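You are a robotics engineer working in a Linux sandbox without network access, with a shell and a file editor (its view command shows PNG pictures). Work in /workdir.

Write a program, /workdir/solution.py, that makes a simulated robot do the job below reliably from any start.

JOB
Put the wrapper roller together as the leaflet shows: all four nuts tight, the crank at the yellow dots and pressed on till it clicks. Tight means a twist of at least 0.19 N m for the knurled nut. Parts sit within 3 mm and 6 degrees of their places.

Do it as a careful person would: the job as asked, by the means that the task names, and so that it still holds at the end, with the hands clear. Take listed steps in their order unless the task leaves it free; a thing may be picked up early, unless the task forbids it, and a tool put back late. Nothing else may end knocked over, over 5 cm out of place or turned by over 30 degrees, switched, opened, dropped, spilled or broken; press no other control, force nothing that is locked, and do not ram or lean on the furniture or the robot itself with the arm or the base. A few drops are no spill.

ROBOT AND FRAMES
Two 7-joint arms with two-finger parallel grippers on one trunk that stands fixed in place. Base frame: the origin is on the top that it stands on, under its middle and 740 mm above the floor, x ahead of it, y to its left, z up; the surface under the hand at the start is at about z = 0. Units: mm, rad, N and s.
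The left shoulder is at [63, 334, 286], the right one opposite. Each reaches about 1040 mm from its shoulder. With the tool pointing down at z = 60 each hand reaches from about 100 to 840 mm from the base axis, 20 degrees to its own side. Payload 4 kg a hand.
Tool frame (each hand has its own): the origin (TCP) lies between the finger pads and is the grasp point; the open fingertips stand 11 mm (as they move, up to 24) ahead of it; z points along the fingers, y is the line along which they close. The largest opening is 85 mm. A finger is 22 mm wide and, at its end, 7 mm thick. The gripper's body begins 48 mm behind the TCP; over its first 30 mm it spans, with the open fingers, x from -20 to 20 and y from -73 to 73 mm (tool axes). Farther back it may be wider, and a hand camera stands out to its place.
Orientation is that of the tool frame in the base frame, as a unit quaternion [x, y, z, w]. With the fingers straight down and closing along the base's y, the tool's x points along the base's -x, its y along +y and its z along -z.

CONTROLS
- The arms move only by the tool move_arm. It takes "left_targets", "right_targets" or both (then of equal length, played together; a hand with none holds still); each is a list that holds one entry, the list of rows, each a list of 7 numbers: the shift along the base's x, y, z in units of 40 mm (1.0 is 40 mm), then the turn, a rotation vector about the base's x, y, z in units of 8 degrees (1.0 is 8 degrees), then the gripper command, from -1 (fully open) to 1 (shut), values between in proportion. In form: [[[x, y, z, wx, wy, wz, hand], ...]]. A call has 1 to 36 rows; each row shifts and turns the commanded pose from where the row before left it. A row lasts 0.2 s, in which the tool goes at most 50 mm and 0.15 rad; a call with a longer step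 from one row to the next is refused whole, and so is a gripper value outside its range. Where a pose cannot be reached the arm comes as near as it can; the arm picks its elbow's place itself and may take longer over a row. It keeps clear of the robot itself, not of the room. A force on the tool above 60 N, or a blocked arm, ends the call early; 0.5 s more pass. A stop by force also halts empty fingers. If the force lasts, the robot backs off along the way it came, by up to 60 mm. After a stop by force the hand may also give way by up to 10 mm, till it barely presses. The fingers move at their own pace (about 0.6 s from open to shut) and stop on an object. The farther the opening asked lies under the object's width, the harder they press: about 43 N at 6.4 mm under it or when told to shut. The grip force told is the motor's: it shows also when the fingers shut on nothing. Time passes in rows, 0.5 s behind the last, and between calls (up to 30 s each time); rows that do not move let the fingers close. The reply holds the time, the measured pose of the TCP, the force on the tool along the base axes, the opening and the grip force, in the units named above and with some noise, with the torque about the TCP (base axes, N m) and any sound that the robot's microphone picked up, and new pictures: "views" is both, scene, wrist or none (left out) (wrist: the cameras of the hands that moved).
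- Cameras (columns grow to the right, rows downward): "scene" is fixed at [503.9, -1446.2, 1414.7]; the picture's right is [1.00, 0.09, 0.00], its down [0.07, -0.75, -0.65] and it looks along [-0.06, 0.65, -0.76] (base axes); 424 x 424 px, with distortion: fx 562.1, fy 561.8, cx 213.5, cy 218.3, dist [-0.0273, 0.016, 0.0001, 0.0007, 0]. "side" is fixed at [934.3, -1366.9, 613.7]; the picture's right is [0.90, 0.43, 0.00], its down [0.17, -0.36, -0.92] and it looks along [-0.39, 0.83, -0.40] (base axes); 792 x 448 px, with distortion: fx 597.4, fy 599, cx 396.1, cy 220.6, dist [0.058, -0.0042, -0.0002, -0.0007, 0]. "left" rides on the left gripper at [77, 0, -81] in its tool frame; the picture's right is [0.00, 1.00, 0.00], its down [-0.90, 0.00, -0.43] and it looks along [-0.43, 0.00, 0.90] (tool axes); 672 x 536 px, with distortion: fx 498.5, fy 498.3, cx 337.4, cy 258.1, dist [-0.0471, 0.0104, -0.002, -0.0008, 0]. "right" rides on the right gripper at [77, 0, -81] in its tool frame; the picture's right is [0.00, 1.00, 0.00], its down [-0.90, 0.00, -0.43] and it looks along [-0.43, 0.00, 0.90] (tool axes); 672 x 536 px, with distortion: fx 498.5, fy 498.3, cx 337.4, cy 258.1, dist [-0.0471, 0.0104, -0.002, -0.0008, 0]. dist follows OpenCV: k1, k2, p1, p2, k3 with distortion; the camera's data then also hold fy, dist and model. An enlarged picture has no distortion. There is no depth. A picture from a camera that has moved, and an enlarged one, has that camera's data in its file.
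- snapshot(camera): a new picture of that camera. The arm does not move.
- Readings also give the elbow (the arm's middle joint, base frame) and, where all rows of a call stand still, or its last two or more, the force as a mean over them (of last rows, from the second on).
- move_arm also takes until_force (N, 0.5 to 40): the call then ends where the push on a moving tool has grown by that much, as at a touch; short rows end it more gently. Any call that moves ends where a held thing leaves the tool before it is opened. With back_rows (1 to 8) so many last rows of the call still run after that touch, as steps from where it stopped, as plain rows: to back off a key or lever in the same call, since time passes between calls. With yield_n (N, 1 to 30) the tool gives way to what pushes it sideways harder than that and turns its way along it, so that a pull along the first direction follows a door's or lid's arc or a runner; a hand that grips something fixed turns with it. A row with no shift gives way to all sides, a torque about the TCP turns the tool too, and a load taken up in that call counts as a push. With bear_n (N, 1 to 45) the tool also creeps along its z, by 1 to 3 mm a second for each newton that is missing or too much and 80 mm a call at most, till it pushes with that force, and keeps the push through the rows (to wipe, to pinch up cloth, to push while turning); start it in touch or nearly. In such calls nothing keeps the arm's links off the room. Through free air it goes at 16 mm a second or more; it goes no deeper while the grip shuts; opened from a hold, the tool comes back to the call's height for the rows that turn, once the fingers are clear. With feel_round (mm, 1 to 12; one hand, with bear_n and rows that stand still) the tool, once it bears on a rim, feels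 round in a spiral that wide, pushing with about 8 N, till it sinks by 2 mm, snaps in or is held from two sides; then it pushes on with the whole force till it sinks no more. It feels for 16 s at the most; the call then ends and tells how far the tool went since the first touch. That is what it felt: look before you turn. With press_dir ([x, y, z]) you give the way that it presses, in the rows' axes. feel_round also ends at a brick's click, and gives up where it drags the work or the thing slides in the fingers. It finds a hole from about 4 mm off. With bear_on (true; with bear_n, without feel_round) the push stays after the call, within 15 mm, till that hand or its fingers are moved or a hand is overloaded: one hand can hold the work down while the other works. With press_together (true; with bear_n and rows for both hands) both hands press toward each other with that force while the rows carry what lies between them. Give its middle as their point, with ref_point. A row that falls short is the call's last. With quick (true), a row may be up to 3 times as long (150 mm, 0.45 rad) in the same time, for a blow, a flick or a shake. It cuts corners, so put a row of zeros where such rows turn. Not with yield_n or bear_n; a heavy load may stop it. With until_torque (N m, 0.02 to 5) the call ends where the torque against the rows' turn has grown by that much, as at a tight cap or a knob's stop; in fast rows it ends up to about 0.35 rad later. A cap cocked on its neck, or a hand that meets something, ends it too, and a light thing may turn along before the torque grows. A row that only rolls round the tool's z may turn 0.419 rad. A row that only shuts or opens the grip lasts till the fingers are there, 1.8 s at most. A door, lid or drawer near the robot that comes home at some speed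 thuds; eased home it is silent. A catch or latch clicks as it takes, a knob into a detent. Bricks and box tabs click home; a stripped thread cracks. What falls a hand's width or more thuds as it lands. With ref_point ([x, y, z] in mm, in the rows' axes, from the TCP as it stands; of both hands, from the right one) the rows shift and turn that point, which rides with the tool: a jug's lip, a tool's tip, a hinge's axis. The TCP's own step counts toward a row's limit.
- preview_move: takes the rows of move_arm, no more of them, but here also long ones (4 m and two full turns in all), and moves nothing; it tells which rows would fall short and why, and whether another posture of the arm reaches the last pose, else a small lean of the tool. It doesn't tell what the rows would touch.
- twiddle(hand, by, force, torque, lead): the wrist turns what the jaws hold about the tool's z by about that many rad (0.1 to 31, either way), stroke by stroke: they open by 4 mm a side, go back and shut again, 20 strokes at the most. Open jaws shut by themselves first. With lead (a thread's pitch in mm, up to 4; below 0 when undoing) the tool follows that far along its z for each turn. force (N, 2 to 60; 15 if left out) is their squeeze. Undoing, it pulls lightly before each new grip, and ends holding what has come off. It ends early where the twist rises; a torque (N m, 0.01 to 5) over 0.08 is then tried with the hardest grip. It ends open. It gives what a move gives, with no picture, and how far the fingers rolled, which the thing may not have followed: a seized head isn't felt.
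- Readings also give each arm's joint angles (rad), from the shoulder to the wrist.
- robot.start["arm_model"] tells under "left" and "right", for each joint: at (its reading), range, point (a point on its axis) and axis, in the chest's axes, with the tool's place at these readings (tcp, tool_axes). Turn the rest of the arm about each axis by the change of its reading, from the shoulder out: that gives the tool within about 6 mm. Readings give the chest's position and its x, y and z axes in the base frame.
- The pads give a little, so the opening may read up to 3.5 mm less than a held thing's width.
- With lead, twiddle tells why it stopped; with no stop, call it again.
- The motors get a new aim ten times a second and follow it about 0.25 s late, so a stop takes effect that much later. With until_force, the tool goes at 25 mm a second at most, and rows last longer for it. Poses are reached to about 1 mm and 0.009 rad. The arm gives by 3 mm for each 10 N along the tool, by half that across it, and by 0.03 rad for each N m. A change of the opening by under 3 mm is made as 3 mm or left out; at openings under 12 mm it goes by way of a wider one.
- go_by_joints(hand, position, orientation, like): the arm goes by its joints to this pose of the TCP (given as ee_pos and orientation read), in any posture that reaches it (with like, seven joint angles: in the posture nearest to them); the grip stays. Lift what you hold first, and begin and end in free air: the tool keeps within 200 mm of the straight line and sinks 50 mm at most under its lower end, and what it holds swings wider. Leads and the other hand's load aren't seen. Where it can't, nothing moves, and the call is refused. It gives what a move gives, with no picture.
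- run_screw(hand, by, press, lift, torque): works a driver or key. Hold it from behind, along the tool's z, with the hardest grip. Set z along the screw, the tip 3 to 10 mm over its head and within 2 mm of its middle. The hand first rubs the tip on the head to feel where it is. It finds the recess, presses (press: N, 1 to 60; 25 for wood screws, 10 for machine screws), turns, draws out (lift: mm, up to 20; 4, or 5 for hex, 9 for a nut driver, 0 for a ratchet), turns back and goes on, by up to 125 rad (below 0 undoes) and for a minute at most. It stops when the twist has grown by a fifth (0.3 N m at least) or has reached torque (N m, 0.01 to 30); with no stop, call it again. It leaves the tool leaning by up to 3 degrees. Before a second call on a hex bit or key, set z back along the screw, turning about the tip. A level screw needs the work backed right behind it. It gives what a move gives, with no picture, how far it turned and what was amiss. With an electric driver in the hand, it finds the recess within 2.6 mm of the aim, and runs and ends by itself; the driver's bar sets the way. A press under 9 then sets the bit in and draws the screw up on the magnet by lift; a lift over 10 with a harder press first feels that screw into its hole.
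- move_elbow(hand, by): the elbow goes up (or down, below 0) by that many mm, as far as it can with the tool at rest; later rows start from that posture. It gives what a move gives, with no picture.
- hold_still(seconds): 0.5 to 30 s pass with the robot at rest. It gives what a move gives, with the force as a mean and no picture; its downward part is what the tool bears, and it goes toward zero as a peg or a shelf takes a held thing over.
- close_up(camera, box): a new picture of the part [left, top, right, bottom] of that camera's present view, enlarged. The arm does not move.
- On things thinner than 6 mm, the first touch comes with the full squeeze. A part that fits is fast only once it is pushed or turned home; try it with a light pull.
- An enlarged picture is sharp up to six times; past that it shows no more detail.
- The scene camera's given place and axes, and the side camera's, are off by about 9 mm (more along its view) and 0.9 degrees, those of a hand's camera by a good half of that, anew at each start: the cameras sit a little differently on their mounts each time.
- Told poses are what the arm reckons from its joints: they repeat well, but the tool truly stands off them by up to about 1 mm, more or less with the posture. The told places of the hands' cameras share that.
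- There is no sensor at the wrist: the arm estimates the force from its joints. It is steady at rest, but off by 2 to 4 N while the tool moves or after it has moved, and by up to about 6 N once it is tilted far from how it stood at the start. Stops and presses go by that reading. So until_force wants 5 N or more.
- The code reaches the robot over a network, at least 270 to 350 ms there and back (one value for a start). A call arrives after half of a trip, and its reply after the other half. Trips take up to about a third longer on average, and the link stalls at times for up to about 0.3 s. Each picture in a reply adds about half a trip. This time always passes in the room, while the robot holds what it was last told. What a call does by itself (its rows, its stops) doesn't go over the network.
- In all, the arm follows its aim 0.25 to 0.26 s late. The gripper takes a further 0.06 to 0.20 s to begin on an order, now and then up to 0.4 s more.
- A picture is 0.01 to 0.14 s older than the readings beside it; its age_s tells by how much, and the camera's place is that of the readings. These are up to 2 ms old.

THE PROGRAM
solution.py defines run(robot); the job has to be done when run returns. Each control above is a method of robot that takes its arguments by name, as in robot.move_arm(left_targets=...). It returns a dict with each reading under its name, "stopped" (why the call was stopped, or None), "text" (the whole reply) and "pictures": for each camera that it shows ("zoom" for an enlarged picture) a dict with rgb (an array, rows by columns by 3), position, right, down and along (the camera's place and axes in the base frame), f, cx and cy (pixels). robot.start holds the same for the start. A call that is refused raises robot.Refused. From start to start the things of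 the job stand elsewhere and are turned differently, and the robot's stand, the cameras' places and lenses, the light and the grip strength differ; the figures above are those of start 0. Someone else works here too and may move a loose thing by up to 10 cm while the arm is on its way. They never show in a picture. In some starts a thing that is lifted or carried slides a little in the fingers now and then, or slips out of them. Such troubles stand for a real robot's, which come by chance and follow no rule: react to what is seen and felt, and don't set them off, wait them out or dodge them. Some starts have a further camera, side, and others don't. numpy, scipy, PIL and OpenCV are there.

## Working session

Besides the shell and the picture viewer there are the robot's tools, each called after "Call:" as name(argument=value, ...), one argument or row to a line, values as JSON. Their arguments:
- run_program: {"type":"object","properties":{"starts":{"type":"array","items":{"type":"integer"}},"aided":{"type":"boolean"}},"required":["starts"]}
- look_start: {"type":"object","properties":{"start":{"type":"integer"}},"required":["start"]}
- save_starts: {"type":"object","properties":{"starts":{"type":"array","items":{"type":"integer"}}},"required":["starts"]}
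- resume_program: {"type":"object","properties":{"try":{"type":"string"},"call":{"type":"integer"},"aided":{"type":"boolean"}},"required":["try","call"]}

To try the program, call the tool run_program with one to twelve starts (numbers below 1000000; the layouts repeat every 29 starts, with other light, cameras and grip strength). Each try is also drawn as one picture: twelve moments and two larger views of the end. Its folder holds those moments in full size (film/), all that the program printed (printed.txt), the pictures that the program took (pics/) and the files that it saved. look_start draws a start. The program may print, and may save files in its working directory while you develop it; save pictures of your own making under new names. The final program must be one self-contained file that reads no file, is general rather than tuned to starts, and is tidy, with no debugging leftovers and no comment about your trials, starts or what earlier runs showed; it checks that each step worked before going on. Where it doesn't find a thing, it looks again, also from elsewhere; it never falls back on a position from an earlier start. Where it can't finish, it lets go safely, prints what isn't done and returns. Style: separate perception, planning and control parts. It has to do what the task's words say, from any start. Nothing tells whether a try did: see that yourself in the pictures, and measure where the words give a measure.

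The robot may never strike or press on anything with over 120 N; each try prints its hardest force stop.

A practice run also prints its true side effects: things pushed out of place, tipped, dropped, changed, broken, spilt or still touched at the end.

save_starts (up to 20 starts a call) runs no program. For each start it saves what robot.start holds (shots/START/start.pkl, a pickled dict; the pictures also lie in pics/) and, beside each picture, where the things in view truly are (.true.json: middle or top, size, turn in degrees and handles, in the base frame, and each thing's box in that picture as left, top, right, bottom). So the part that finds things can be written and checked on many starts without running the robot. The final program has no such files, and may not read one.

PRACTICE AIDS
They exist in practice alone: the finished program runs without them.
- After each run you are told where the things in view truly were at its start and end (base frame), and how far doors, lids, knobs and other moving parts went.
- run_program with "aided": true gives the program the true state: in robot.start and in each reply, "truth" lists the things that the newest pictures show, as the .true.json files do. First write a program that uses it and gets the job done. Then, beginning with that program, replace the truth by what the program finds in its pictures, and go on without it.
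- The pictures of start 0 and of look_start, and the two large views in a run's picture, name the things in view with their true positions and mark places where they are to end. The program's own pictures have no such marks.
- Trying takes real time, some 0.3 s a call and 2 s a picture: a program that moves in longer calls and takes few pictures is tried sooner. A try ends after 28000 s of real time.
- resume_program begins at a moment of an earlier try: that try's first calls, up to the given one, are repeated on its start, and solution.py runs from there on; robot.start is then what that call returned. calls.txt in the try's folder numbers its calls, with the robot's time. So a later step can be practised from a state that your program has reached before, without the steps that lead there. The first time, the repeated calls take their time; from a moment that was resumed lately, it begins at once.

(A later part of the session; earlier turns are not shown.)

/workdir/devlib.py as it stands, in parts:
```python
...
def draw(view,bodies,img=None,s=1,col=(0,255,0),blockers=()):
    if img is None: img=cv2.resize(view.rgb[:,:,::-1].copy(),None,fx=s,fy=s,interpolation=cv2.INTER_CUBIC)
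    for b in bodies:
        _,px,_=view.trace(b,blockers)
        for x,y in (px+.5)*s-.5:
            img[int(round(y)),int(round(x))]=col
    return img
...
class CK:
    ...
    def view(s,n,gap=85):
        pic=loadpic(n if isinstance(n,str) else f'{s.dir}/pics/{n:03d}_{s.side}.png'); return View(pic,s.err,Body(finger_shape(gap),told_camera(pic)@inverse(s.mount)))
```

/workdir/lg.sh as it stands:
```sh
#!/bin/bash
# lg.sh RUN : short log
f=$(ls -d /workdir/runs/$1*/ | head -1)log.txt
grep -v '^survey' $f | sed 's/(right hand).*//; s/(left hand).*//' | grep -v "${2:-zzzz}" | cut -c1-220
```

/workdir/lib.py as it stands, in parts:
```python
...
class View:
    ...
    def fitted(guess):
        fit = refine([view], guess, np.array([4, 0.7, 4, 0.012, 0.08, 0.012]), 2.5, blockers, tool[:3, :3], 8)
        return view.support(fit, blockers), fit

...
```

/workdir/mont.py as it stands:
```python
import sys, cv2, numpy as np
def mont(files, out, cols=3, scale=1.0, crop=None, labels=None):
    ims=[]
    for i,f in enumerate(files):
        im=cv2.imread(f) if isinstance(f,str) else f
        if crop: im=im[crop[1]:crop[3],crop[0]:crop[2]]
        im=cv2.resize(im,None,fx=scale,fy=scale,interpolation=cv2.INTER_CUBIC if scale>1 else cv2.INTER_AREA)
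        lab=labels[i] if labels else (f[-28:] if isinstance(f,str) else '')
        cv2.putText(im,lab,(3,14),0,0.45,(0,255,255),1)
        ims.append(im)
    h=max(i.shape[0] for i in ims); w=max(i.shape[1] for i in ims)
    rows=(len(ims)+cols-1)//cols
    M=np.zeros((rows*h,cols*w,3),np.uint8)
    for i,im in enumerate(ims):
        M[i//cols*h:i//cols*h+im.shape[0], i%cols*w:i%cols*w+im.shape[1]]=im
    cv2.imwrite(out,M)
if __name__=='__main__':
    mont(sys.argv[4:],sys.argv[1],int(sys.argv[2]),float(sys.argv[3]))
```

```bash
cd /workdir && grep -h -B2 -A2 "feel" runs/0{17,18,24,25,26,27}*/log.txt | cut -c1-200 | head -60; grep -n "press_dir\|\.feel(" runs/018_start10/solution.py runs/027_start10/solution.py
```

```text
   stopped stopped in row 13 (right hand): the force on the tool changed by as much as was asked; the commanded pose now lies on the row's line, as far along as the tool got
  pushed [ 0.23  0.24 12.14] [ 0.11  0.12 -0.12] [-1.9 -1.   1.5] [ 0.02 -0.36 -0.06]
   feel None
   stopped stopped in row 6 (right hand): the force on the tool changed by as much as was asked; the commanded pose now lies on the row's line, as far along as the tool got
  pushed [0.23 0.24 0.04] [ 0.01  0.07 -0.11] [ 1.8 -2.2  2.1] [0.17 0.13 0.05]
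--
   stopped stopped in row 12 (right hand): the force on the tool changed by as much as was asked; the commanded pose now lies on the row's line, as far along as the tool got
  pushed [-0.74 -0.53 11.41] [-0.24  0.06 -0.05] [-0.9 -2.2  2. ] [ 0.25 -0.15 -0.17]
   feel None
  pushed [-1.14 -0.23 -1.09] [-0.28  0.16 -0.05] [-2.1 -1.7  3.7] [ 0.22 -0.23  0.06]
== CHECKPOINT 10 call 468 t 842.5 real 379
--
   stopped stopped in row 3 (right hand): the force on the tool changed by as much as was asked; the commanded pose now lies on the row's line, as far along as the tool got
  pushed [-0.2   0.07  5.5 ] [-0.03  0.07 -0.06] [ 0.1 -0.4  0.8] [-0.11 -0.01  0.07]
   feel None
   stopped stopped in row 5 (right hand): the force on the tool changed by as much as was asked; the commanded pose now lies on the row's line, as far along as the tool got
  pushed [0.1  0.47 5.5 ] [-0.03  0.07 -0.06] [ 0.5 -1.4  1.8] [-0.07  0.01  0.13]
--
   stopped stopped in row 3 (right hand): the force on the tool changed by as much as was asked; the commanded pose now lies on the row's line, as far along as the tool got
  pushed [-0.06 -0.18  5.11] [ 0.34  0.19 -0.05] [-0.5 -1.   0.4] [-0.03 -0.13  0.15]
   feel None
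  pushed [-0.26 -1.08 -3.79] [0.26 0.59 0.07] [-3.  -3.8  1.9] [-0.18  0.05  0.13]
  pick ramp [ 195.08 -488.53   29.  ] off [-0.18 -0.28  0.  ] -0.17 support 0.93 lean 10
runs/018_start10/solution.py:1227:        self._play([[0.0] * 6 + [self.command]] * 2, bear_n=force, feel_round=width, press_dir=way.tolist())
runs/018_start10/solution.py:1466:            self.arm.feel(way, 3)
runs/027_start10/solution.py:1229:        self._play([[0.0] * 6 + [self.command]] * 2, bear_n=force, feel_round=width, press_dir=way.tolist())
runs/027_start10/solution.py:1468:            self.arm.feel(way, 3)
```

Call:
run_program(
  starts=[1,3,7,11,21,25],
)

```text
start 1: the program ran to its end; ended at 2004 s after 795 calls; force stops 0; side effects: none; picture: runs/029_start1/film.png
truly, at the start (base frame, mm): side frame middle [185.0, -221.0, 44.0], turned -51.0 degrees; bridge bar middle [263.0, -385.0, 6.0], turned -4.0 degrees; bearing block middle [211.0, -57.0, 17.0], turned -107.0 degrees; bearing block middle [35.0, -235.0, 17.0], turned 72.0 degrees; dough ramp middle [309.0, 7.0, 29.0], turned 40.0 degrees; side frame middle [500.0, -383.0, 44.0], turned -78.0 degrees; bridge bar middle [490.0, -489.0, 6.0], turned 125.0 degrees; bearing block middle [585.0, -355.0, 17.0], turned -147.0 degrees; bearing block middle [630.0, -252.0, 17.0], turned 48.0 degrees; dough ramp middle [549.0, -602.0, 29.0], turned -131.0 degrees; drive roller middle [460.0, -153.0, 29.0], turned 48.0 degrees; pressure roller middle [499.0, -94.0, 29.0], turned 48.0 degrees; knurled nut middle [67.0, -147.0, 7.0], turned 62.0 degrees; knurled nut middle [221.0, -133.0, 7.0], turned 168.0 degrees; knurled nut middle [438.0, -473.0, 7.0], turned -66.0 degrees; knurled nut middle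 [671.0, -382.0, 7.0], turned 59.0 degrees
truly, at the end (base frame, mm): side frame middle [417.0, -305.0, 58.0], turned -45.0 degrees; bridge bar middle [418.0, -304.0, 108.0], turned 135.0 degrees; bearing block middle [296.0, -184.0, 85.0], turned 135.0 degrees; bearing block middle [417.0, -306.0, 85.0], turned 135.0 degrees; dough ramp middle [318.0, -283.0, 43.0], turned -45.0 degrees; side frame middle [297.0, -184.0, 58.0], turned -45.0 degrees; bridge bar middle [297.0, -185.0, 108.0], turned 135.0 degrees; bearing block middle [297.0, -184.0, 52.0], turned 135.0 degrees; bearing block middle [417.0, -305.0, 52.0], turned -45.0 degrees; dough ramp middle [397.0, -205.0, 43.0], turned 135.0 degrees; drive roller middle [362.0, -249.0, 62.0], turned -135.0 degrees; pressure roller middle [353.0, -242.0, 95.0], turned 45.0 degrees; knurled nut middle [438.0, -283.0, 121.0], turned -13.0 degrees; knurled nut middle [396.0, -325.0, 121.0], turned 82.0 degrees; knurled nut middle [276.0, -205.0, 121.0], turned -132.0 degrees; knurled nut middle [318.0, -163.0, 121.0], turned -15.0 degrees

start 3: the program ran to its end; ended at 758 s after 454 calls; force stops 0; side effects: none; picture: runs/029_start3/film.png
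truly, at the start (base frame, mm): side frame middle [232.0, -142.0, 44.0], turned -41.0 degrees; bridge bar middle [235.0, -16.0, 6.0], turned -76.0 degrees; bearing block middle [221.0, -367.0, 17.0], turned 21.0 degrees; bearing block middle [94.0, -178.0, 17.0], turned 47.0 degrees; dough ramp middle [309.0, 57.0, 29.0], turned 136.0 degrees; side frame middle [447.0, -418.0, 44.0], turned -76.0 degrees; bridge bar middle [399.0, -515.0, 6.0], turned -142.0 degrees; bearing block middle [601.0, -247.0, 17.0], turned 76.0 degrees; bearing block middle [623.0, -373.0, 17.0], turned 86.0 degrees; dough ramp middle [530.0, -369.0, 29.0], turned -50.0 degrees; drive roller middle [458.0, -151.0, 29.0], turned 45.0 degrees; pressure roller middle [500.0, -94.0, 29.0], turned 45.0 degrees; knurled nut middle [207.0, -93.0, 7.0], turned -67.0 degrees; knurled nut middle [137.0, 49.0, 7.0], turned 127.0 degrees; knurled nut middle [458.0, -506.0, 7.0], turned -114.0 degrees; knurled nut middle [606.0, -478.0, 7.0], turned -59.0 degrees
truly, at the end (base frame, mm): side frame middle [297.0, -184.0, 58.0], turned -45.0 degrees; bridge bar middle [297.0, -184.0, 109.0], turned 135.0 degrees; bearing block middle [297.0, -184.0, 86.0], turned 135.0 degrees; bearing block middle [418.0, -304.0, 86.0], turned -45.0 degrees; dough ramp middle [309.0, 57.0, 29.0], turned 136.0 degrees; side frame middle [418.0, -304.0, 58.0], turned -45.0 degrees; bridge bar middle [418.0, -305.0, 109.0], turned -45.0 degrees; bearing block middle [297.0, -184.0, 53.0], turned 135.0 degrees; bearing block middle [418.0, -305.0, 53.0], turned 135.0 degrees; dough ramp middle [530.0, -369.0, 29.0], turned -50.0 degrees; drive roller middle [361.0, -248.0, 62.0], turned 45.0 degrees; pressure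 roller middle [354.0, -241.0, 95.0], turned 45.0 degrees; knurled nut middle [207.0, -93.0, 7.0], turned -67.0 degrees; knurled nut middle [137.0, 49.0, 7.0], turned 127.0 degrees; knurled nut middle [458.0, -506.0, 7.0], turned -114.0 degrees; knurled nut middle [606.0, -478.0, 7.0], turned -59.0 degrees
solution.py:1478: RuntimeWarning: invalid value encountered in arccos
  "support", round(view.support(seen, world.bodies(seen)), 2), "lean", round(np.arccos(-arm.tool[2, 2]) / DEG))
FAILED ValueError('cannot convert float NaN to integer')

start 7: the program ran to its end; ended at 1837 s after 708 calls; force stops 0; side effects: none; picture: runs/029_start7/film.png
truly, at the start (base frame, mm): side frame middle [195.0, -123.0, 44.0], turned -62.0 degrees; bridge bar middle [190.0, -320.0, 6.0], turned 21.0 degrees; bearing block middle [360.0, -23.0, 17.0], turned 26.0 degrees; bearing block middle [176.0, -59.0, 17.0], turned 40.0 degrees; dough ramp middle [200.0, 115.0, 29.0], turned 108.0 degrees; side frame middle [408.0, -384.0, 44.0], turned -45.0 degrees; bridge bar middle [574.0, -581.0, 6.0], turned -164.0 degrees; bearing block middle [413.0, -443.0, 17.0], turned 44.0 degrees; bearing block middle [493.0, -364.0, 17.0], turned -106.0 degrees; dough ramp middle [583.0, -279.0, 29.0], turned -125.0 degrees; drive roller middle [457.0, -149.0, 29.0], turned 45.0 degrees; pressure roller middle [499.0, -92.0, 29.0], turned 45.0 degrees; knurled nut middle [91.0, -226.0, 7.0], turned 89.0 degrees; knurled nut middle [112.0, 38.0, 7.0], turned 87.0 degrees; knurled nut middle [556.0, -419.0, 7.0], turned 90.0 degrees; knurled nut middle [534.0, -513.0, 7.0], turned 29.0 degrees
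truly, at the end (base frame, mm): side frame middle [418.0, -304.0, 58.0], turned -45.0 degrees; bridge bar middle [416.0, -304.0, 108.0], turned 136.0 degrees; bearing block middle [297.0, -183.0, 85.0], turned -45.0 degrees; bearing block middle [417.0, -304.0, 85.0], turned -45.0 degrees; dough ramp middle [396.0, -205.0, 43.0], turned 135.0 degrees; side frame middle [298.0, -183.0, 58.0], turned 135.0 degrees; bridge bar middle [297.0, -183.0, 108.0], turned -45.0 degrees; bearing block middle [418.0, -304.0, 52.0], turned 135.0 degrees; bearing block middle [297.0, -183.0, 52.0], turned -45.0 degrees; dough ramp middle [318.0, -284.0, 43.0], turned -45.0 degrees; drive roller middle [362.0, -249.0, 62.0], turned -135.0 degrees; pressure roller middle [354.0, -240.0, 95.0], turned 45.0 degrees; knurled nut middle [438.0, -283.0, 121.0], turned -10.0 degrees; knurled nut middle [396.0, -325.0, 121.0], turned 14.0 degrees; knurled nut middle [276.0, -205.0, 121.0], turned 23.0 degrees; knurled nut middle [318.0, -163.0, 121.0], turned -46.0 degrees

start 11: the program ran to its end; ended at 1478 s after 725 calls; force stops 0; side effects: wr frame0 is still touched; picture: runs/029_start11/film.png
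truly, at the start (base frame, mm): side frame middle [176.0, -287.0, 44.0], turned -33.0 degrees; bridge bar middle [303.0, -477.0, 6.0], turned -89.0 degrees; bearing block middle [87.0, -72.0, 17.0], turned 138.0 degrees; bearing block middle [151.0, -42.0, 17.0], turned 61.0 degrees; dough ramp middle [261.0, -8.0, 29.0], turned -54.0 degrees; side frame middle [377.0, -509.0, 44.0], turned -39.0 degrees; bridge bar middle [759.0, -440.0, 6.0], turned -152.0 degrees; bearing block middle [573.0, -514.0, 17.0], turned -2.0 degrees; bearing block middle [269.0, -571.0, 17.0], turned 100.0 degrees; dough ramp middle [606.0, -427.0, 29.0], turned 112.0 degrees; drive roller middle [474.0, -246.0, 29.0], turned 38.0 degrees; pressure roller middle [523.0, -194.0, 29.0], turned 38.0 degrees; knurled nut middle [130.0, -253.0, 7.0], turned 68.0 degrees; knurled nut middle [168.0, 90.0, 7.0], turned 56.0 degrees; knurled nut middle [533.0, -629.0, 7.0], turned -38.0 degrees; knurled nut middle [512.0, -482.0, 7.0], turned -87.0 degrees
truly, at the end (base frame, mm): side frame middle [295.0, -252.0, 178.0], turned -44.0 degrees; bridge bar middle [303.0, -477.0, 6.0], turned -89.0 degrees; bearing block middle [87.0, -72.0, 17.0], turned 138.0 degrees; bearing block middle [151.0, -42.0, 17.0], turned 61.0 degrees; dough ramp middle [261.0, -8.0, 29.0], turned -54.0 degrees; side frame middle [298.0, -254.0, 58.0], turned -45.0 degrees; bridge bar middle [759.0, -440.0, 6.0], turned -152.0 degrees; bearing block middle [573.0, -514.0, 17.0], turned -2.0 degrees; bearing block middle [269.0, -571.0, 17.0], turned 100.0 degrees; dough ramp middle [606.0, -427.0, 29.0], turned 112.0 degrees; drive roller middle [474.0, -246.0, 29.0], turned 38.0 degrees; pressure roller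 middle [523.0, -194.0, 29.0], turned 38.0 degrees; knurled nut middle [130.0, -253.0, 7.0], turned 68.0 degrees; knurled nut middle [168.0, 90.0, 7.0], turned 56.0 degrees; knurled nut middle [533.0, -629.0, 7.0], turned -38.0 degrees; knurled nut middle [512.0, -482.0, 7.0], turned -87.0 degrees
FAILED Setback(Setback('the plain frame does not go in'))

start 21: the program ran to its end; ended at 1729 s after 644 calls; force stops 0; side effects: none; picture: runs/029_start21/film.png
truly, at the start (base frame, mm): side frame middle [196.0, -200.0, 44.0], turned -39.0 degrees; bridge bar middle [291.0, -408.0, 6.0], turned 176.0 degrees; bearing block middle [202.0, -75.0, 17.0], turned -53.0 degrees; bearing block middle [139.0, -103.0, 17.0], turned -58.0 degrees; dough ramp middle [278.0, 65.0, 29.0], turned 133.0 degrees; side frame middle [348.0, -437.0, 44.0], turned -48.0 degrees; bridge bar middle [633.0, -296.0, 6.0], turned -132.0 degrees; bearing block middle [343.0, -537.0, 17.0], turned -167.0 degrees; bearing block middle [504.0, -481.0, 17.0], turned -142.0 degrees; dough ramp middle [580.0, -314.0, 29.0], turned -44.0 degrees; drive roller middle [446.0, -142.0, 29.0], turned 43.0 degrees; pressure roller middle [491.0, -87.0, 29.0], turned 43.0 degrees; knurled nut middle [264.0, -113.0, 7.0], turned -84.0 degrees; knurled nut middle [261.0, -20.0, 7.0], turned 101.0 degrees; knurled nut middle [468.0, -533.0, 7.0], turned 89.0 degrees; knurled nut middle [552.0, -517.0, 7.0], turned 6.0 degrees
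truly, at the end (base frame, mm): side frame middle [418.0, -304.0, 58.0], turned -45.0 degrees; bridge bar middle [297.0, -184.0, 108.0], turned 134.0 degrees; bearing block middle [297.0, -184.0, 52.0], turned -45.0 degrees; bearing block middle [418.0, -304.0, 85.0], turned -45.0 degrees; dough ramp middle [396.0, -205.0, 43.0], turned 135.0 degrees; side frame middle [297.0, -184.0, 58.0], turned -45.0 degrees; bridge bar middle [418.0, -304.0, 108.0], turned -45.0 degrees; bearing block middle [297.0, -183.0, 85.0], turned -45.0 degrees; bearing block middle [418.0, -304.0, 52.0], turned -45.0 degrees; dough ramp middle [318.0, -283.0, 43.0], turned -45.0 degrees; drive roller middle [362.0, -249.0, 62.0], turned -135.0 degrees; pressure roller middle [355.0, -241.0, 95.0], turned 45.0 degrees; knurled nut middle [438.0, -283.0, 121.0], turned -171.0 degrees; knurled nut middle [276.0, -205.0, 121.0], turned -30.0 degrees; knurled nut middle [318.0, -163.0, 121.0], turned 12.0 degrees; knurled nut middle [396.0, -325.0, 121.0], turned -87.0 degrees

start 25: the program ran to its end; ended at 948 s after 462 calls; force stops 0; side effects: none; picture: runs/029_start25/film.png
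truly, at the start (base frame, mm): side frame middle [81.0, -190.0, 44.0], turned -20.0 degrees; bridge bar middle [4.0, -260.0, 6.0], turned -50.0 degrees; bearing block middle [290.0, 99.0, 17.0], turned 176.0 degrees; bearing block middle [94.0, 174.0, 17.0], turned -40.0 degrees; dough ramp middle [215.0, 60.0, 29.0], turned -47.0 degrees; side frame middle [196.0, -321.0, 44.0], turned -29.0 degrees; bridge bar middle [481.0, -472.0, 6.0], turned -47.0 degrees; bearing block middle [403.0, -382.0, 17.0], turned 13.0 degrees; bearing block middle [527.0, -137.0, 17.0], turned -138.0 degrees; dough ramp middle [525.0, -265.0, 29.0], turned -49.0 degrees; drive roller middle [369.0, -77.0, 29.0], turned 47.0 degrees; pressure roller middle [410.0, -19.0, 29.0], turned 47.0 degrees; knurled nut middle [115.0, -110.0, 7.0], turned 143.0 degrees; knurled nut middle [136.0, -51.0, 7.0], turned 139.0 degrees; knurled nut middle [522.0, -345.0, 7.0], turned -162.0 degrees; knurled nut middle [572.0, -367.0, 7.0], turned -27.0 degrees
truly, at the end (base frame, mm): side frame middle [227.0, -112.0, 58.0], turned -45.0 degrees; bridge bar middle [346.0, -233.0, 109.0], turned 135.0 degrees; bearing block middle [226.0, -112.0, 85.0], turned 135.0 degrees; bearing block middle [348.0, -233.0, 86.0], turned -45.0 degrees; dough ramp middle [215.0, 60.0, 29.0], turned -47.0 degrees; side frame middle [347.0, -233.0, 58.0], turned -45.0 degrees; bridge bar middle [226.0, -114.0, 108.0], turned 136.0 degrees; bearing block middle [226.0, -113.0, 52.0], turned -45.0 degrees; bearing block middle [348.0, -233.0, 53.0], turned 135.0 degrees; dough ramp middle [525.0, -265.0, 29.0], turned -49.0 degrees; drive roller middle [291.0, -177.0, 62.0], turned 42.0 degrees; pressure roller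 middle [284.0, -169.0, 95.0], turned 42.0 degrees; knurled nut middle [115.0, -110.0, 7.0], turned 143.0 degrees; knurled nut middle [205.0, -134.0, 121.0], turned 58.0 degrees; knurled nut middle [522.0, -345.0, 7.0], turned -162.0 degrees; knurled nut middle [572.0, -367.0, 7.0], turned -27.0 degrees
solution.py:1478: RuntimeWarning: invalid value encountered in arccos
  "support", round(view.support(seen, world.bodies(seen)), 2), "lean", round(np.arccos(-arm.tool[2, 2]) / DEG))
FAILED ValueError('cannot convert float NaN to integer')
```

```bash
cd /workdir && ./lg.sh 029_start11 | grep -v 'plate \[' | head -60 | cut -c1-170; ./lg.sh 029_start11 | tail -12| cut -c1-170
```

```text
calibrated [ 4.62 -0.42  4.04] [0.96 0.91 0.87 0.9  0.96 0.89] [ 356.61 -315.45    0.09]
== CHECKPOINT 0 call 49 t 95.9 real 78
STEP plain frame call 49
  pick frame [ 376.33 -510.34   44.25] off [ 0.17  0.3  -0.  ] -0.36 support 0.91 lean 0
  gap 18.2 27.4 [-0.3 -0.7 -0.4]
  load [ 3.71 -0.84  2.11] [ 0.24  3.43 -0.03] 0.93 18.2
  line up [-0.47  1.59 -6.96] [-2.57  2.02 -0.04]
  load [ 0.01 -0.08  0.15] [0.01 0.1  0.09] 0.98 18.2
  line up [0.88 0.31 0.45] [-0.16  0.26  0.12]
  load [ 0.01 -0.03  0.02] [-0.    0.02  0.04] 0.98 18.2
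  line up [-0.13  0.02  0.74] [ 0.13  0.15 -0.08]
   stopped stopped in row 12 
LOST the frame slipped out of the fingers
SETBACK the right arm did not get there (None)
   preview right hand would fall short: row 2, 3, 4, 5, 6, 7, 8, 9 (row 2: joint 1, 7 at its end (1 is at the shoulder); short by 50.0 mm and 0.279 rad; another posture o
   preview right hand would fall short: row 2, 3, 4, 5, 6, 7, 8, 9 (row 2: joint 1, 7 at its end (1 is at the shoulder); short by 47.0 mm and 0.279 rad; another posture o
   preview right hand would fall short: row 2, 3, 4, 5, 6, 7, 8, 9 (row 2: joint 1, 7 at its end (1 is at the shoulder); short by 45.0 mm and 0.279 rad; another posture o
  pick frame [ 175.51 -288.17   44.25] off [ 0.58 -0.96 -0.  ] -0.37 support 0.89 lean 20
  gap 18.2 26.9 [-0.6  0.4 -0.5]
  load [-0.49 -0.03 -0.58] [-0.5  -0.4   0.11] 0.87 18.2
  line up [ 0.3   1.16 -9.7 ] [ 0.49  0.07 -0.14]
  load [0.   0.01 0.03] [-0.03  0.02 -0.02] 0.85 18.2
  line up [ 0.05 -0.24 -0.62] [-0.01 -0.09  0.18]
   stopped stopped in row 3 
  pushed [ 0.05 -0.08 88.82] [0.06 0.13 0.17] [-2.   1.3 -2.4] [ 0.17 -0.28  0.25]
   feel None
   stopped stopped in row 2 
  pushed [ 0.25 -2.58 88.82] [ 0.21  0.15 -0.37] [-4.   3.4 -1.5] [ 0.37 -0.16  0.3 ]
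  load [ 0.06 -0.73 -0.37] [ 0.62  0.08 -0.16] 0.87 18.2
  line up [-1.06  3.81 -0.4 ] [-0.43 -0.3   0.45]
  load [ 0.04 -0.07 -0.03] [0.06 0.01 0.04] 0.88 18.2
  line up [-0.02 -0.22  0.08] [-0.11 -0.22 -0.04]
   stopped stopped in row 12 
  pushed [  0.62  -0.19 100.92] [0.11 0.22 0.04] [-3.4  2.  -2.7] [-0.05 -0.44  0.44]
   feel stopped in row 2 
   stopped stopped in row 2 
  pushed [ 0.02 -0.89 88.82] [-0.12  0.13 -0.02] [-1.4  0.3 -1.9] [-0.02 -0.36  0.28]
   feel None
   stopped stopped in row 2 
  pushed [-2.18  1.01 89.02] [-1.5  -0.34 -0.38] [ 0.2 -0.7 -2.9] [-0.29 -0.66  0.69]
  load [ 1.39  0.81 -0.14] [-0.66  1.25 -0.04] 0.84 18.2
  line up [ 4.77 -2.12  0.57] [0.63 1.25 0.35]
  load [0.01 0.07 0.  ] [-0.08  0.01 -0.03] 0.87 18.2
  line up [-0.15 -0.59  0.14] [-0.32  0.1  -0.21]
   stopped stopped in row 4 
  pushed [ 0.03 -0.01 89.16] [-0.16 -0.18  0.17] [-1.   2.  -0.3] [-0.06 -0.38  0.12]
   feel stopped in row 2 
   stopped stopped in row 2 
  pushed [ 1.73 -1.51 89.16] [0.63 0.55 0.6 ] [-1.7  0.9 -4.1] [-0.04 -0.23  0.12]
SETBACK the plain frame does not go in
  load [ 2.89 -0.48 -0.54] [ 0.5   1.95 -0.05] 0.69 18.2
   stopped stopped in row 7 
  pick frame [ 408.46 -630.48   44.25] off [-0.69 -0.28 -0.  ] -0.32 support 0.93 lean 0
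  gap 18.2 26.7 [-0.4 -0.8  1. ]
  load [-0.15 -0.18 -0.08] [-0.33  0.08 -0.19] 0.94 18.2
  line up [ 0.26  0.74 -7.84] [0.17 0.65 0.22]
  load [ 0.07 -0.    0.02] [-0.01  0.04  0.02] 0.96 18.2
  line up [0.01 0.34 0.  ] [-0.01 -0.13  0.17]
   stopped stopped in row 3 
  pushed [ 0.38 -0.29 88.7 ] [ 0.01  0.13 -0.17] [-1.  -1.6 -3.4] [ 0.48 -0.27  0.22]
   feel None
   stopped stopped in row 2 
  pushed [-1.54  3.57 89.04] [-3.34 -1.48  0.82] [ 2.8 -3.5 -1.8] [ 0.19 -0.08  0.03]
SETBACK the plain frame does not go in
Traceback (most recent call last):
  File "solution.py", line 1861, in run
    log('STEP',step.name,'call',robot.n); job.do(step); save(job,robot,str(i+1))
                                          ~~~~~~^^^^^^
  File "solution.py", line 1818, in do
    raise Setback(reason)
<run_path>.Setback: the plain frame does not go in
```

View /workdir/runs/029_start1/film.png

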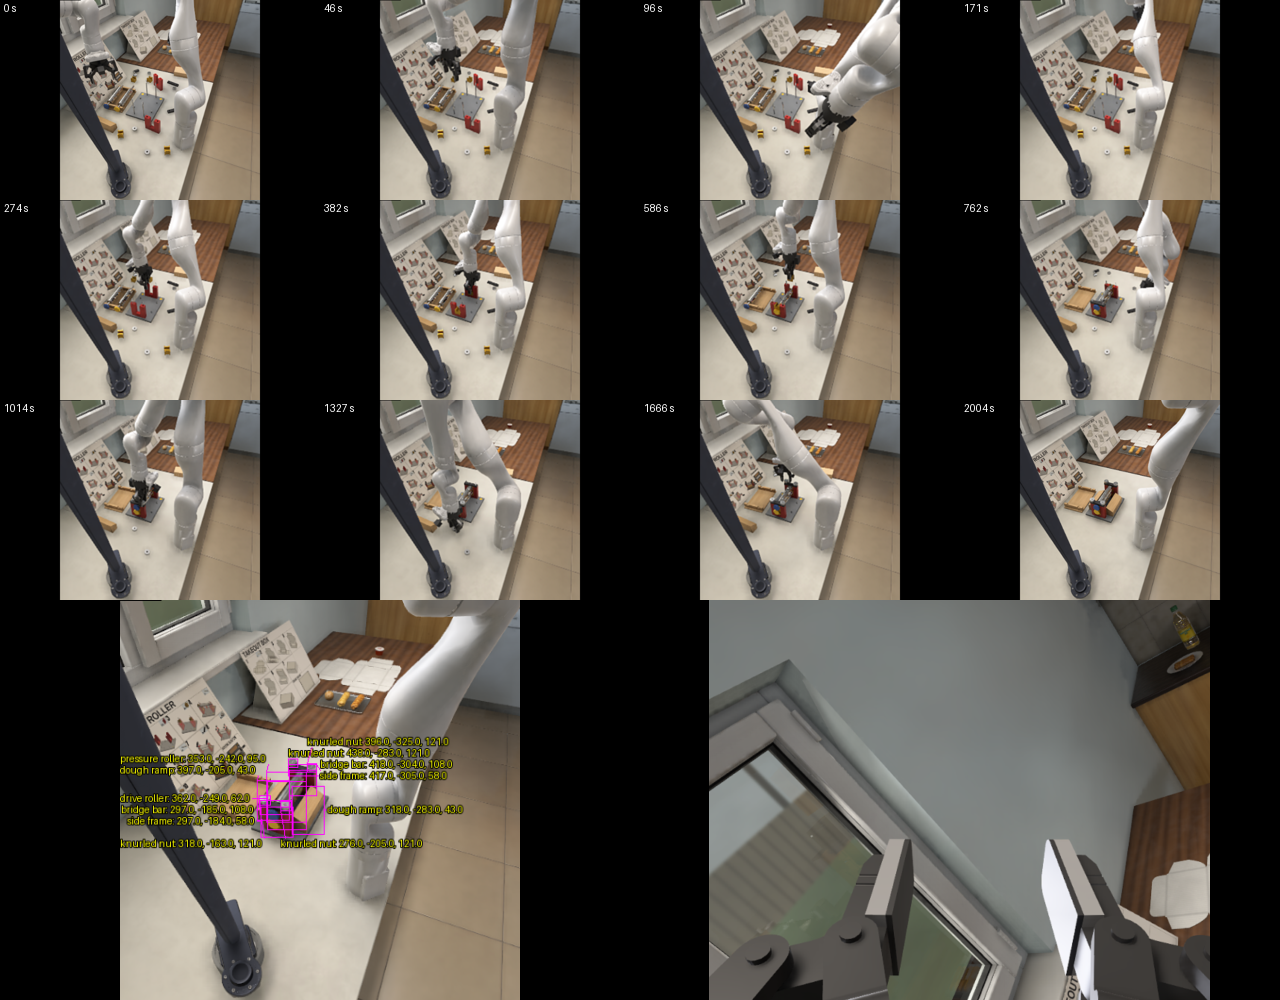

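```bash
cd /workdir && for s in 1 7 21; do echo == $s; ./lg.sh 029_start$s | grep -E 'STEP|LOST|SETB|RELAY|confirm|screw|HEARD|bear|feel|rival|USE|repose' | sed 's/call [0-9]*//; s/the twist at the wrist rose to the//' | awk '/^STEP/{printf "\n%s:",$2" "$3" "$4; next}{$1=$1; printf " | %s",$0}' | cut -c1-420; echo; ./lg.sh 029_start$s | grep CHECK | tail -1; done
```

```text
== 1
 | repose False
plain frame : | feel None | confirm 0.8 [-0.31 -1.67 -1.5 ] [-0.15 -0.12 0.1 ] 311
dotted frame : | confirm 0.82 [ 0.35 -1.43 -1.8 ] [-0.21 -0.07 -0.14] 306
lower plain block: | confirm 0.64 [-0.19 0.63 -0.72] [ 0.31 0.14 -0.32] 132
lower dotted block: | confirm 0.66 [-0.25 0.88 -0.71] [ 0.43 0.13 -0.03] 129
drive roller : | confirm 0.81 [ 0.17 1.29 -2.74] [-0. -2.42 -0.16] 302
upper plain block: | confirm 0.68 [-0.86 1.4 0.47] [ 0.13 0.71 -0.37] 344
upper dotted block: | RELAY block right [187.95 60.44 16.5 ] | SETBACK there is no way to a free spot | SETBACK there is no way to a free spot | SETBACK there is no way to a free spot | SETBACK there is no way to a free spot | SETBACK there is no way to a free spot | SETBACK there is no way to a free spot | SETBACK there is no way to a free spot | rival 0.78 0.83 [-0.49 -0.57 0.2 -0.03 0.02 0. ] | confirm 0.8 [ 0.55 
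pressure roller : | rival 0.72 0.75 [ 0.11 -0.12 0.22 -0.01 -0.01 -0. ] | feel None | confirm 0.73 [ 1.03 -1.5 -0.02] [ 0. -0.42 -0.24] 295
plain bar : | feel stopped in row 2 | confirm 0.79 [ 0.13 -0.63 -0.04] [0.77 1.09 0.02] 243
dotted bar : | feel stopped in row 2 | confirm 0.85 [ 0.19 -0.6 -0.86] [-0.32 -0.15 0.05] 173
plain front nut: | feel stopped in row 2 | screw 15.71 [-0.96 -0.79 24.16] 37.6 | screw 15.71 [-0.96 -0.49 22.06] 37.6 | screw 6.28 [-0.86 -0.39 20.56] 37.6 | screw 0.19 torque asked for [-0.96 -0.49 20.46] 37.6 | confirm 0.7 [-0.21 0.55 0.18] [ 0.59 -0.7 -0.02] 208
plain back nut: | screw 16.93 [-0.85 -1.38 24.28] 35.6 | screw 15.88 [-0.55 -1.28 23.68] 35.6 | screw 4.99 [-1.35 -0.98 22.58] 35.6 | screw 0.19 torque asked for [-1.45 -1.08 22.48] 35.6 | confirm 0.8 [-0.13 -0.24 0.03] [ 0.85 -0.25 -0. ] 209
dotted front nut: | feel stopped in row 2 | screw 17.45 [-0.94 -0.67 24.16] 37.6 | screw 15.71 [-0.64 -0.67 22.36] 37.6 | screw 4.99 [-0.64 -0.27 21.76] 37.0 | screw 0.04 torque asked for [-0.34 -0.37 21.66] 35.6 | confirm 0.9 [ 0.18 -0.31 -0.31] [ 0.63 -0.66 0.01] 208
dotted back nut: | screw 16.06 [-1.58 -0.2 24.51] 37.0 | screw 15.71 [-0.48 -0.5 24.11] 37.0 | screw 5.93 [-0.58 -0.2 24.21] 35.6 | screw 0.38 torque asked for [-0.48 -0.5 23.91] 35.6 | confirm 0.88 [-0.17 -0.15 -0.2 ] [ 0.87 0.72 -0. ] 208
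front ramp : | confirm 0.79 [ 1.05 -1.05 1.19] [ 0.4 -0.2 -0.29] 308
back ramp : | confirm 0.67 [-0.62 0.05 2.12] [-0.59 0.67 -0.37] 291
crank  : | bear 8 -3.15 8.35 | bear 11 -3.3 10.19 | bear 14 -4.5 12.8 | HEARD snap | bear 17 -5.49 15.28 | confirm 0.69 [ 0.37 -0.74 -1.39] [ 5.48 -0.02 -0.67] 299

== CHECKPOINT 17 call 792 t 1996.4 real 1419
== 7

plain frame : | feel None | confirm 0.8 [ 0.76 -1.14 -0.65] [-0.23 -0. 0.43] 323
dotted frame : | feel None | confirm 0.84 [ 0.21 -1.22 -0.96] [-0.2 0.06 0.36] 310
lower plain block: | confirm 0.64 [-2.12 2.9 3.97] [-0.42 5.03 0.14] 211
lower dotted block: | confirm 0.71 [ 0.48 0.41 -0.24] [-0.87 -0.45 0. ] 108
drive roller : | rival 0.7 0.73 [-0.55 0.54 0.2 -0.01 -0.01 -0. ] | confirm 0.84 [ 0.48 0.81 -2.44] [-0. -2.07 -0.04] 306
upper plain block: | confirm 0.68 [-0.33 0.8 0.34] [-0.5 0.25 -0.22] 339
upper dotted block: | rival 0.8 0.86 [ 0.66 0.77 0.09 0.03 -0.02 -0. ] | confirm 0.75 [ 0.33 0.14 -0.48] [-0.54 0.01 0.55] 328
pressure roller : | rival 0.71 0.75 [ 0.32 -0.35 0.39 -0.01 -0.01 -0. ] | rival 0.7 0.76 [ 0.35 -0.39 0.44 -0.02 -0.02 -0. ] | confirm 0.76 [ 0.53 0.56 -0.67] [ 0. -0.78 -0.07] 302
plain bar : | rival 0.72 0.81 [-0.52 -0.51 -1.08 -0.01 0.01 0. ] | confirm 0.82 [-0.01 0.54 -0.84] [-1.43 -0.01 0.08] 167
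dotted bar : | rival 0.87 0.92 [-0.61 -0.65 -0.31 -0. 0. -0. ] | feel stopped in row 2 | confirm 0.77 [-0.38 -0.79 -0.16] [-0.33 0.22 0.55] 173
plain front nut: | screw 15.71 [ 0.17 -1.06 23.25] 35.6 | screw 15.53 [ 0.47 -1.16 20.35] 35.6 | screw 6.46 [ 0.97 -0.86 18.75] 35.6 | screw 0.21 torque asked for [ 0.67 -0.86 17.85] 35.6 | confirm 0.77 [0.43 0.17 0.1 ] [-0.06 -0.06 -0. ] 209
plain back nut: | screw 16.93 [ 0.07 -0.25 23.85] 36.7 | screw 15.71 [ 0.27 -0.55 22.05] 35.6 | screw 5.06 [ 0.97 -0.85 21.35] 35.6 | screw 0.19 torque asked for [ 0.47 -1.05 21.25] 35.6 | confirm 0.76 [ 0.27 1.21 -1.19] [ 0.51 0.88 -0.02] 208
dotted front nut: | feel stopped in row 2 | screw 16.93 [-0.44 -1.17 23.49] 37.6 | screw 12.57 [-0.14 -1.47 22.59] 36.7 | screw 8.2 [-0.84 -0.77 21.19] 35.6 | screw 0.37 torque asked for [-0.44 -0.67 20.99] 35.6 | confirm 0.84 [ 0.1 -0.46 0.75] [-2.3 -0.38 0. ] 208
dotted back nut: | rival 0.65 0.71 [-3.79 -1.16 -1.49 -0.01 0.03 0. ] | rival 0.63 0.72 [-4.04 -1.21 -1.62 -0.01 0.03 -0. ] | screw 16.58 [-0.56 -1.37 23.94] 35.6 | screw 15.71 [-0.76 -1.47 22.54] 35.6 | screw 5.41 [-0.86 -1.77 21.94] 35.6 | screw 0.19 torque asked for [-0.66 -1.67 21.94] 35.6 | confirm 0.63 [0.24 0.54 0.14] [ 1.24 0.18 -0.02] 207
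front ramp : | rival 0.63 0.66 [ 0.06 -0.04 0.12 -0. -0. -0. ] | confirm 0.93 [ 0.91 -0.17 0.53] [ 0.07 -0.04 -0.16] 249
back ramp : | confirm 0.9 [ 0.71 -0.1 0.24] [-0.11 -0.07 -0. ] 292
crank  : | bear 8 -3.12 6.93 | bear 11 -3.54 10.53 | bear 14 -4.53 13.01 | HEARD snap | bear 17 -5.59 15.34 | confirm 0.18 [0.05 1.65 0.24] [ 0.11 0.15 -0.29] 286

== CHECKPOINT 17 call 705 t 1829.3 real 1256
== 21

plain frame : | feel None | confirm 0.83 [ 0.43 -0.55 -0.92] [0.04 0.04 0.14] 316
dotted frame : | confirm 0.81 [ 0.83 -0.81 -0.75] [0.1 0.09 0.23] 299
lower plain block: | confirm 0.75 [0.82 0.58 0.67] [-0.38 -0.05 -0.32] 126
lower dotted block: | confirm 0.68 [1.29 2.13 1.75] [ 0.31 -0.11 0.08] 108
drive roller : | rival 0.69 0.81 [-0.32 0.42 -0.1 -0.02 -0.02 -0. ] | rival 0.71 0.79 [-0.6 0.64 -0.16 -0.01 -0.01 -0. ] | confirm 0.81 [ 1.61 0.43 -3.62] [-0. -3.06 0.13] 295
upper plain block: | confirm 0.79 [-0.27 -0.25 0.24] [-0.7 0.54 -0.54] 336
upper dotted block: | confirm 0.79 [ 0.79 0.32 -0.31] [-0.15 0.11 -0.34] 312
pressure roller : | confirm 0.81 [ 1.11 0.73 -0.27] [-0. -0.63 0.16] 304
plain bar : | confirm 0.9 [ 0.31 0.87 -0.14] [-0.79 0.02 -0.34] 167
dotted bar : | RELAY ramp right [ 336.08 -532.91 29. ] | LOST the ramp is not where it was | rival 0.9 0.94 [-0.36 -0.4 -0.7 -0.01 0. -0. ] | confirm 0.77 [0.41 0.98 0.21] [ 1.58 0.09 -0.53] 168
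plain front nut: | screw 14.14 [-0.37 -0.1 22.65] 37.2 | screw 15.71 [ 0.13 0.5 20.25] 36.9 | screw 7.85 [ 0.13 -0.1 18.55] 35.6 | screw 1.08 torque asked for [ 0.23 -0.1 18.55] 35.6 | confirm 0.8 [ 0.1 -0.51 0.48] [-0.68 1.77 0.01] 209
plain back nut: | screw 16.93 [-0.7 -0.63 22.75] 36.4 | screw 15.71 [-0.8 -0.33 20.05] 35.6 | screw 5.06 [-0.8 -0.03 19.45] 35.6 | screw 0.37 torque asked for [-0.4 -0.03 18.65] 35.6 | confirm 0.84 [-0.09 0.18 -0.78] [ 0.68 0.14 -0.02] 208
dotted front nut: | screw 17.45 [-0.76 -0.19 21.86] 35.6 | screw 15.71 [-0.96 -0.49 19.16] 35.6 | screw 4.76 torque asked for [-0.96 -0.29 18.26] 35.6 | confirm 0.89 [-0.16 -0.11 -0.34] [ 0.88 0.28 -0.01] 208
dotted back nut: | screw 15.01 [ 0.71 0.31 23.76] 35.6 | screw 15.71 [ 0.31 0.51 20.46] 35.6 | screw 6.98 [ 0.51 0.41 18.86] 35.6 | screw 0.19 torque asked for [ 0.61 0.31 18.76] 35.6 | confirm 0.86 [-0.13 0.3 -0.53] [ 1.12 0.13 -0. ] 208
front ramp : | confirm 0.89 [ 0.84 -0.68 1.42] [ 0.54 -0.04 -0.05] 315
back ramp : | confirm 0.93 [-0.15 -0.36 0.53] [ 0.06 0.22 -0.05] 292
crank  : | bear 8 -1.63 7.28 | bear 11 -1.84 10.32 | bear 14 -2.55 12.94 | HEARD snap | bear 17 -4.18 16.19 | confirm 0.25 [1.29 0.45 2.3 ] [ 0.59 2.08 -0.13] 309

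== CHECKPOINT 17 call 641 t 1720.9 real 1329
```

```bash
cd /workdir && export OMP_NUM_THREADS=1 && python3 - <<'E'
from devlib import *
import os
ims=[]
for s in (1,7,21):
    c=CK(f'029_start{s}/ck_17.pkl'); fs=sorted(glob.glob(c.dir+'/pics/*_right.png')); v=c.view(fs[-1],45)
    cv2.imwrite(f'v/a{s}.png',draw(v,[c.world.fitted['crank']]))
    print(sorted(os.listdir(c.dir+'/film')))
E
python3 mont.py v/m.png 3 0.7 v/a1.png v/a7.png v/a21.png
```

```text
['00_0s.png', '01_46s.png', '02_96s.png', '03_171s.png', '04_274s.png', '05_382s.png', '06_586s.png', '07_762s.png', '08_1014s.png', '09_1327s.png', '10_1666s.png', '11_2004s.png']
['00_0s.png', '01_47s.png', '02_95s.png', '03_168s.png', '04_234s.png', '05_363s.png', '06_503s.png', '07_725s.png', '08_912s.png', '09_1160s.png', '10_1444s.png', '11_1837s.png']
['00_0s.png', '01_38s.png', '02_108s.png', '03_163s.png', '04_229s.png', '05_319s.png', '06_495s.png', '07_733s.png', '08_976s.png', '09_1212s.png', '10_1546s.png', '11_1729s.png']
```

View /workdir/v/m.png

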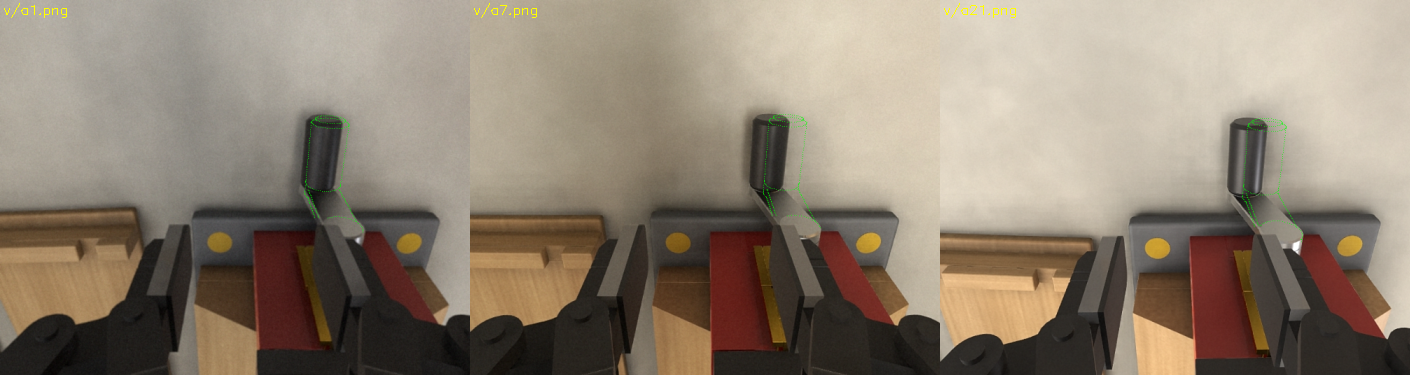

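```bash
cd /workdir && ./lg.sh 029_start11 | grep -E 'pick|LOST|SETB|load' | awk '/load/{gsub(/[][]/," "); if ($2*$2+$4*$4<2.5 && $6*$6<2) next} {print}' | cut -c1-150; for s in 1 3 7 21 25; do echo == $s;  ./lg.sh 029_start$s | grep -E 'pick|LOST|load' | awk '/pick/{k=$2; next} /load/{gsub(/[][]/," "); if ($2*$2+$4*$4<4 && $6*$6<6) next} {print k,$0}' | cut -c1-150; done; sed -n '60,80p' runs/029_start11/calls.txt; ./lg.sh 029_start11 | grep -m1 -A3 "stopped in row 12" ; grep -m1 "stopped in row 12" runs/029_start11/log.txt
```

```text
  pick frame [ 376.33 -510.34   44.25] off [ 0.17  0.3  -0.  ] -0.36 support 0.91 lean 0
  load   3.71 -0.84  2.11    0.24  3.43 -0.03  0.93 18.2
LOST the frame slipped out of the fingers
SETBACK the right arm did not get there (None)
  pick frame [ 175.51 -288.17   44.25] off [ 0.58 -0.96 -0.  ] -0.37 support 0.89 lean 20
SETBACK the plain frame does not go in
  load   2.89 -0.48 -0.54    0.5   1.95 -0.05  0.69 18.2
  pick frame [ 408.46 -630.48   44.25] off [-0.69 -0.28 -0.  ] -0.32 support 0.93 lean 0
SETBACK the plain frame does not go in
  pick frame [ 407.84 -631.99   44.25] off [-1.3  -1.79 -0.  ] 0.14 support 0.88 lean 0
  load  -3.18 -0.19  0.5     0.02 -2.79 -0.1   0.8 18.2
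SETBACK the plain frame does not go in
  pick frame [ 407.37 -630.52   44.25] off [-1.77 -0.32 -0.  ] -0.05 support 0.94 lean 10
SETBACK the plain frame does not go in
  pick frame [ 408.57 -630.41   44.25] off [-0.58 -0.21 -0.  ] 0.14 support 0.9 lean 10
SETBACK the plain frame does not go in
  load  -1.65 -0.19  1.13    0.23 -1.82  0.12  0.89 18.2
  pick frame [ 407.65 -630.75   44.25] off [-1.5  -0.55 -0.  ] 0.49 support 0.89 lean 0
SETBACK the plain frame does not go in
  pick frame [ 408.59 -629.72   44.25] off [-0.56  0.48 -0.  ] -0.21 support 0.87 lean 10
LOST the frame slipped out of the fingers
  pick frame [ 407.52 -659.4    44.25] off [-0.35  0.11 -0.  ] -0.31 support 0.86 lean 10
SETBACK the plain frame does not go in
== 1
nut   load  -2.02  0.21  1.53   -0.08 -1.48 -0.01  0.81 23.8
nut   load  -1.84  0.2   1.51   -0.21 -1.58 -0.01  0.86 24.8
== 3
block   load  -1.77  0.01  1.1     0.1  -0.92 -0.21  0.86 26.0
bar   load  -0.42 -0.08  2.58    0.01 -1.56 -0.51  0.78 18.0
== 7
drive   load  -0.23 -0.4   2.16    0.01 -1.72  0.19  0.7 31.7
nut   load  -2.07 -0.61  0.75    0.27 -1.64 -0.03  0.82 24.8
nut   load   1.2  -0.73 -1.77   -0.23 -0.22  0.11  0.65 23.6
nut   load  -1.36 -0.09  1.7    -0.09 -0.51  0.05  0.65 23.6
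nut   load  -2.79  0.13  3.64   -0.03 -2.1   0.05  0.72 23.6
nut   load   3.77 -0.58 -4.7    -0.36  1.21  0.14  0.63 23.6
ramp   load   2.5  -0.78 -1.67   -0.15  2.48  0.04  0.63 40.0
ramp   load  -1.92  0.    0.43    0.02 -2.47 -0.22  0.95 40.0
== 21
bar LOST the ramp is not where it was
== 25
drive   load  0.46 0.59 1.56    0.03 -2.51  0.03  0.83 32.0
drive   load  -0.72  0.4  -1.99   0.   1.07 0.47  0.85 32.0
block   load  -5.19  0.99  0.39   -0.07 -0.03  0.04  0.88 25.8
bar LOST the fingers missed the bar
60 118.8 s move_arm
61 120.8 s move_arm
62 121.2 s preview_move
63 124.3 s move_arm
64 125.7 s hold_still
65 126.1 s snapshot
66 128.1 s move_arm
67 129.5 s move_arm
68 130.9 s hold_still
69 131.2 s snapshot
70 133.3 s move_arm
71 134.7 s move_arm
72 136.2 s move_arm
73 137.6 s move_arm
74 139.0 s hold_still
75 139.3 s snapshot
76 143.0 s move_arm
77 144.4 s hold_still
78 145.8 s hold_still
79 146.2 s preview_move
80 148.2 s move_arm
   stopped stopped in row 12 
LOST the frame slipped out of the fingers
SETBACK the right arm did not get there (None)
   preview right hand would fall short: row 2, 3, 4, 5, 6, 7, 8, 9 (row 2: joint 1, 7 at its end (1 is at the shoulder); short by 50.0 mm and 0.279 rad; another posture of the arm reaches the last pose)
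   stopped stopped in row 12 (right hand): the held thing left the tool; the commanded pose is now the measured one
```

```bash
cd /workdir && grep -A28 'STEP upper dotted' runs/029_start1/log.txt | cut -c1-330 | head -24; grep -A8 'RELAY ramp' runs/029_start21/log.txt | cut -c1-200; grep -h preview runs/029_*/log.txt | sed 's/row [0-9, ]*//g; s/short by.*//' | sort | uniq -c
```

```text
STEP upper dotted block call 303
survey 685 ['block']
survey 543 ['block']
survey 420 ['block']
survey 283 ['block']
survey 202 []
  RELAY block right [187.95  60.44  16.5 ]
  pick block [  35.35 -233.94   16.5 ] off [ 0.77 -0.02 -0.  ] 0.93 support 0.84 lean 45
  gap 26.1 34.9 [-0.1  0.1 -1.1]
SETBACK there is no way to a free spot
SETBACK there is no way to a free spot
SETBACK there is no way to a free spot
SETBACK there is no way to a free spot
SETBACK there is no way to a free spot
SETBACK there is no way to a free spot
SETBACK there is no way to a free spot
  load [-0.4   0.31  0.91] [ 0.05  1.18 -0.15] 0.84 26.1
  pick block [162.28  36.42  16.5 ] off [-0.89  0.69 -0.  ] 0.05 support 0.75 lean 1
  gap 26.1 35.7 [ 0.9 -0.2 -0.1]
  load [-0.85  0.23  0.98] [ 0.07  0.38 -0.01] 0.72 26.1
   guide [ 0.72  0.63 -0.01] [-0.05  0.   -0.05] 0.72
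   plate [-0.44 -0.23 -1.21] [-0.01 -0.06 -0.05] 0.86
  line up [  2.61  -0.26 -36.63] [-0.61  0.54 -0.07]
  load [ 0.63 -0.09 -0.3 ] [ 0.07  0.69 -0.1 ] 0.76 26.1
  RELAY ramp right [ 336.08 -532.91   29.  ]
LOST the ramp is not where it was
survey 73 ['ramp']
survey 0 []
  pick bar [ 633.4  -295.82    6.  ] off [-0.32 -0.53  0.  ] -0.07 support 0.99 lean 0
  gap 17.9 29.4 [-3.   1.5  1.3]
  load [ 0.19  0.84 -0.02] [ 0.09  0.65 -0.28] 0.91 17.9
   plate [ 0.53  0.22 -0.19] [ 0.01 -0.02 -0.06] 0.85
  line up [ 0.26 -0.48 -8.03] [-0.53  0.73 -0.52]
      4    preview right hand would fall short: (: joint 1 at its end (1 is at the shoulder); 
      2    preview right hand would fall short: (: joint 1, 6 at its end (1 is at the shoulder); 
      3    preview right hand would fall short: (: joint 1, 7 at its end (1 is at the shoulder); 
      3    preview right hand would fall short: (: joint 6 at its end (1 is at the shoulder); 
     18    preview right hand would fall short: (: joint 6, 7 at its end (1 is at the shoulder); 
     10    preview right hand would fall short: (: the arm would meet the robot's body; 
```

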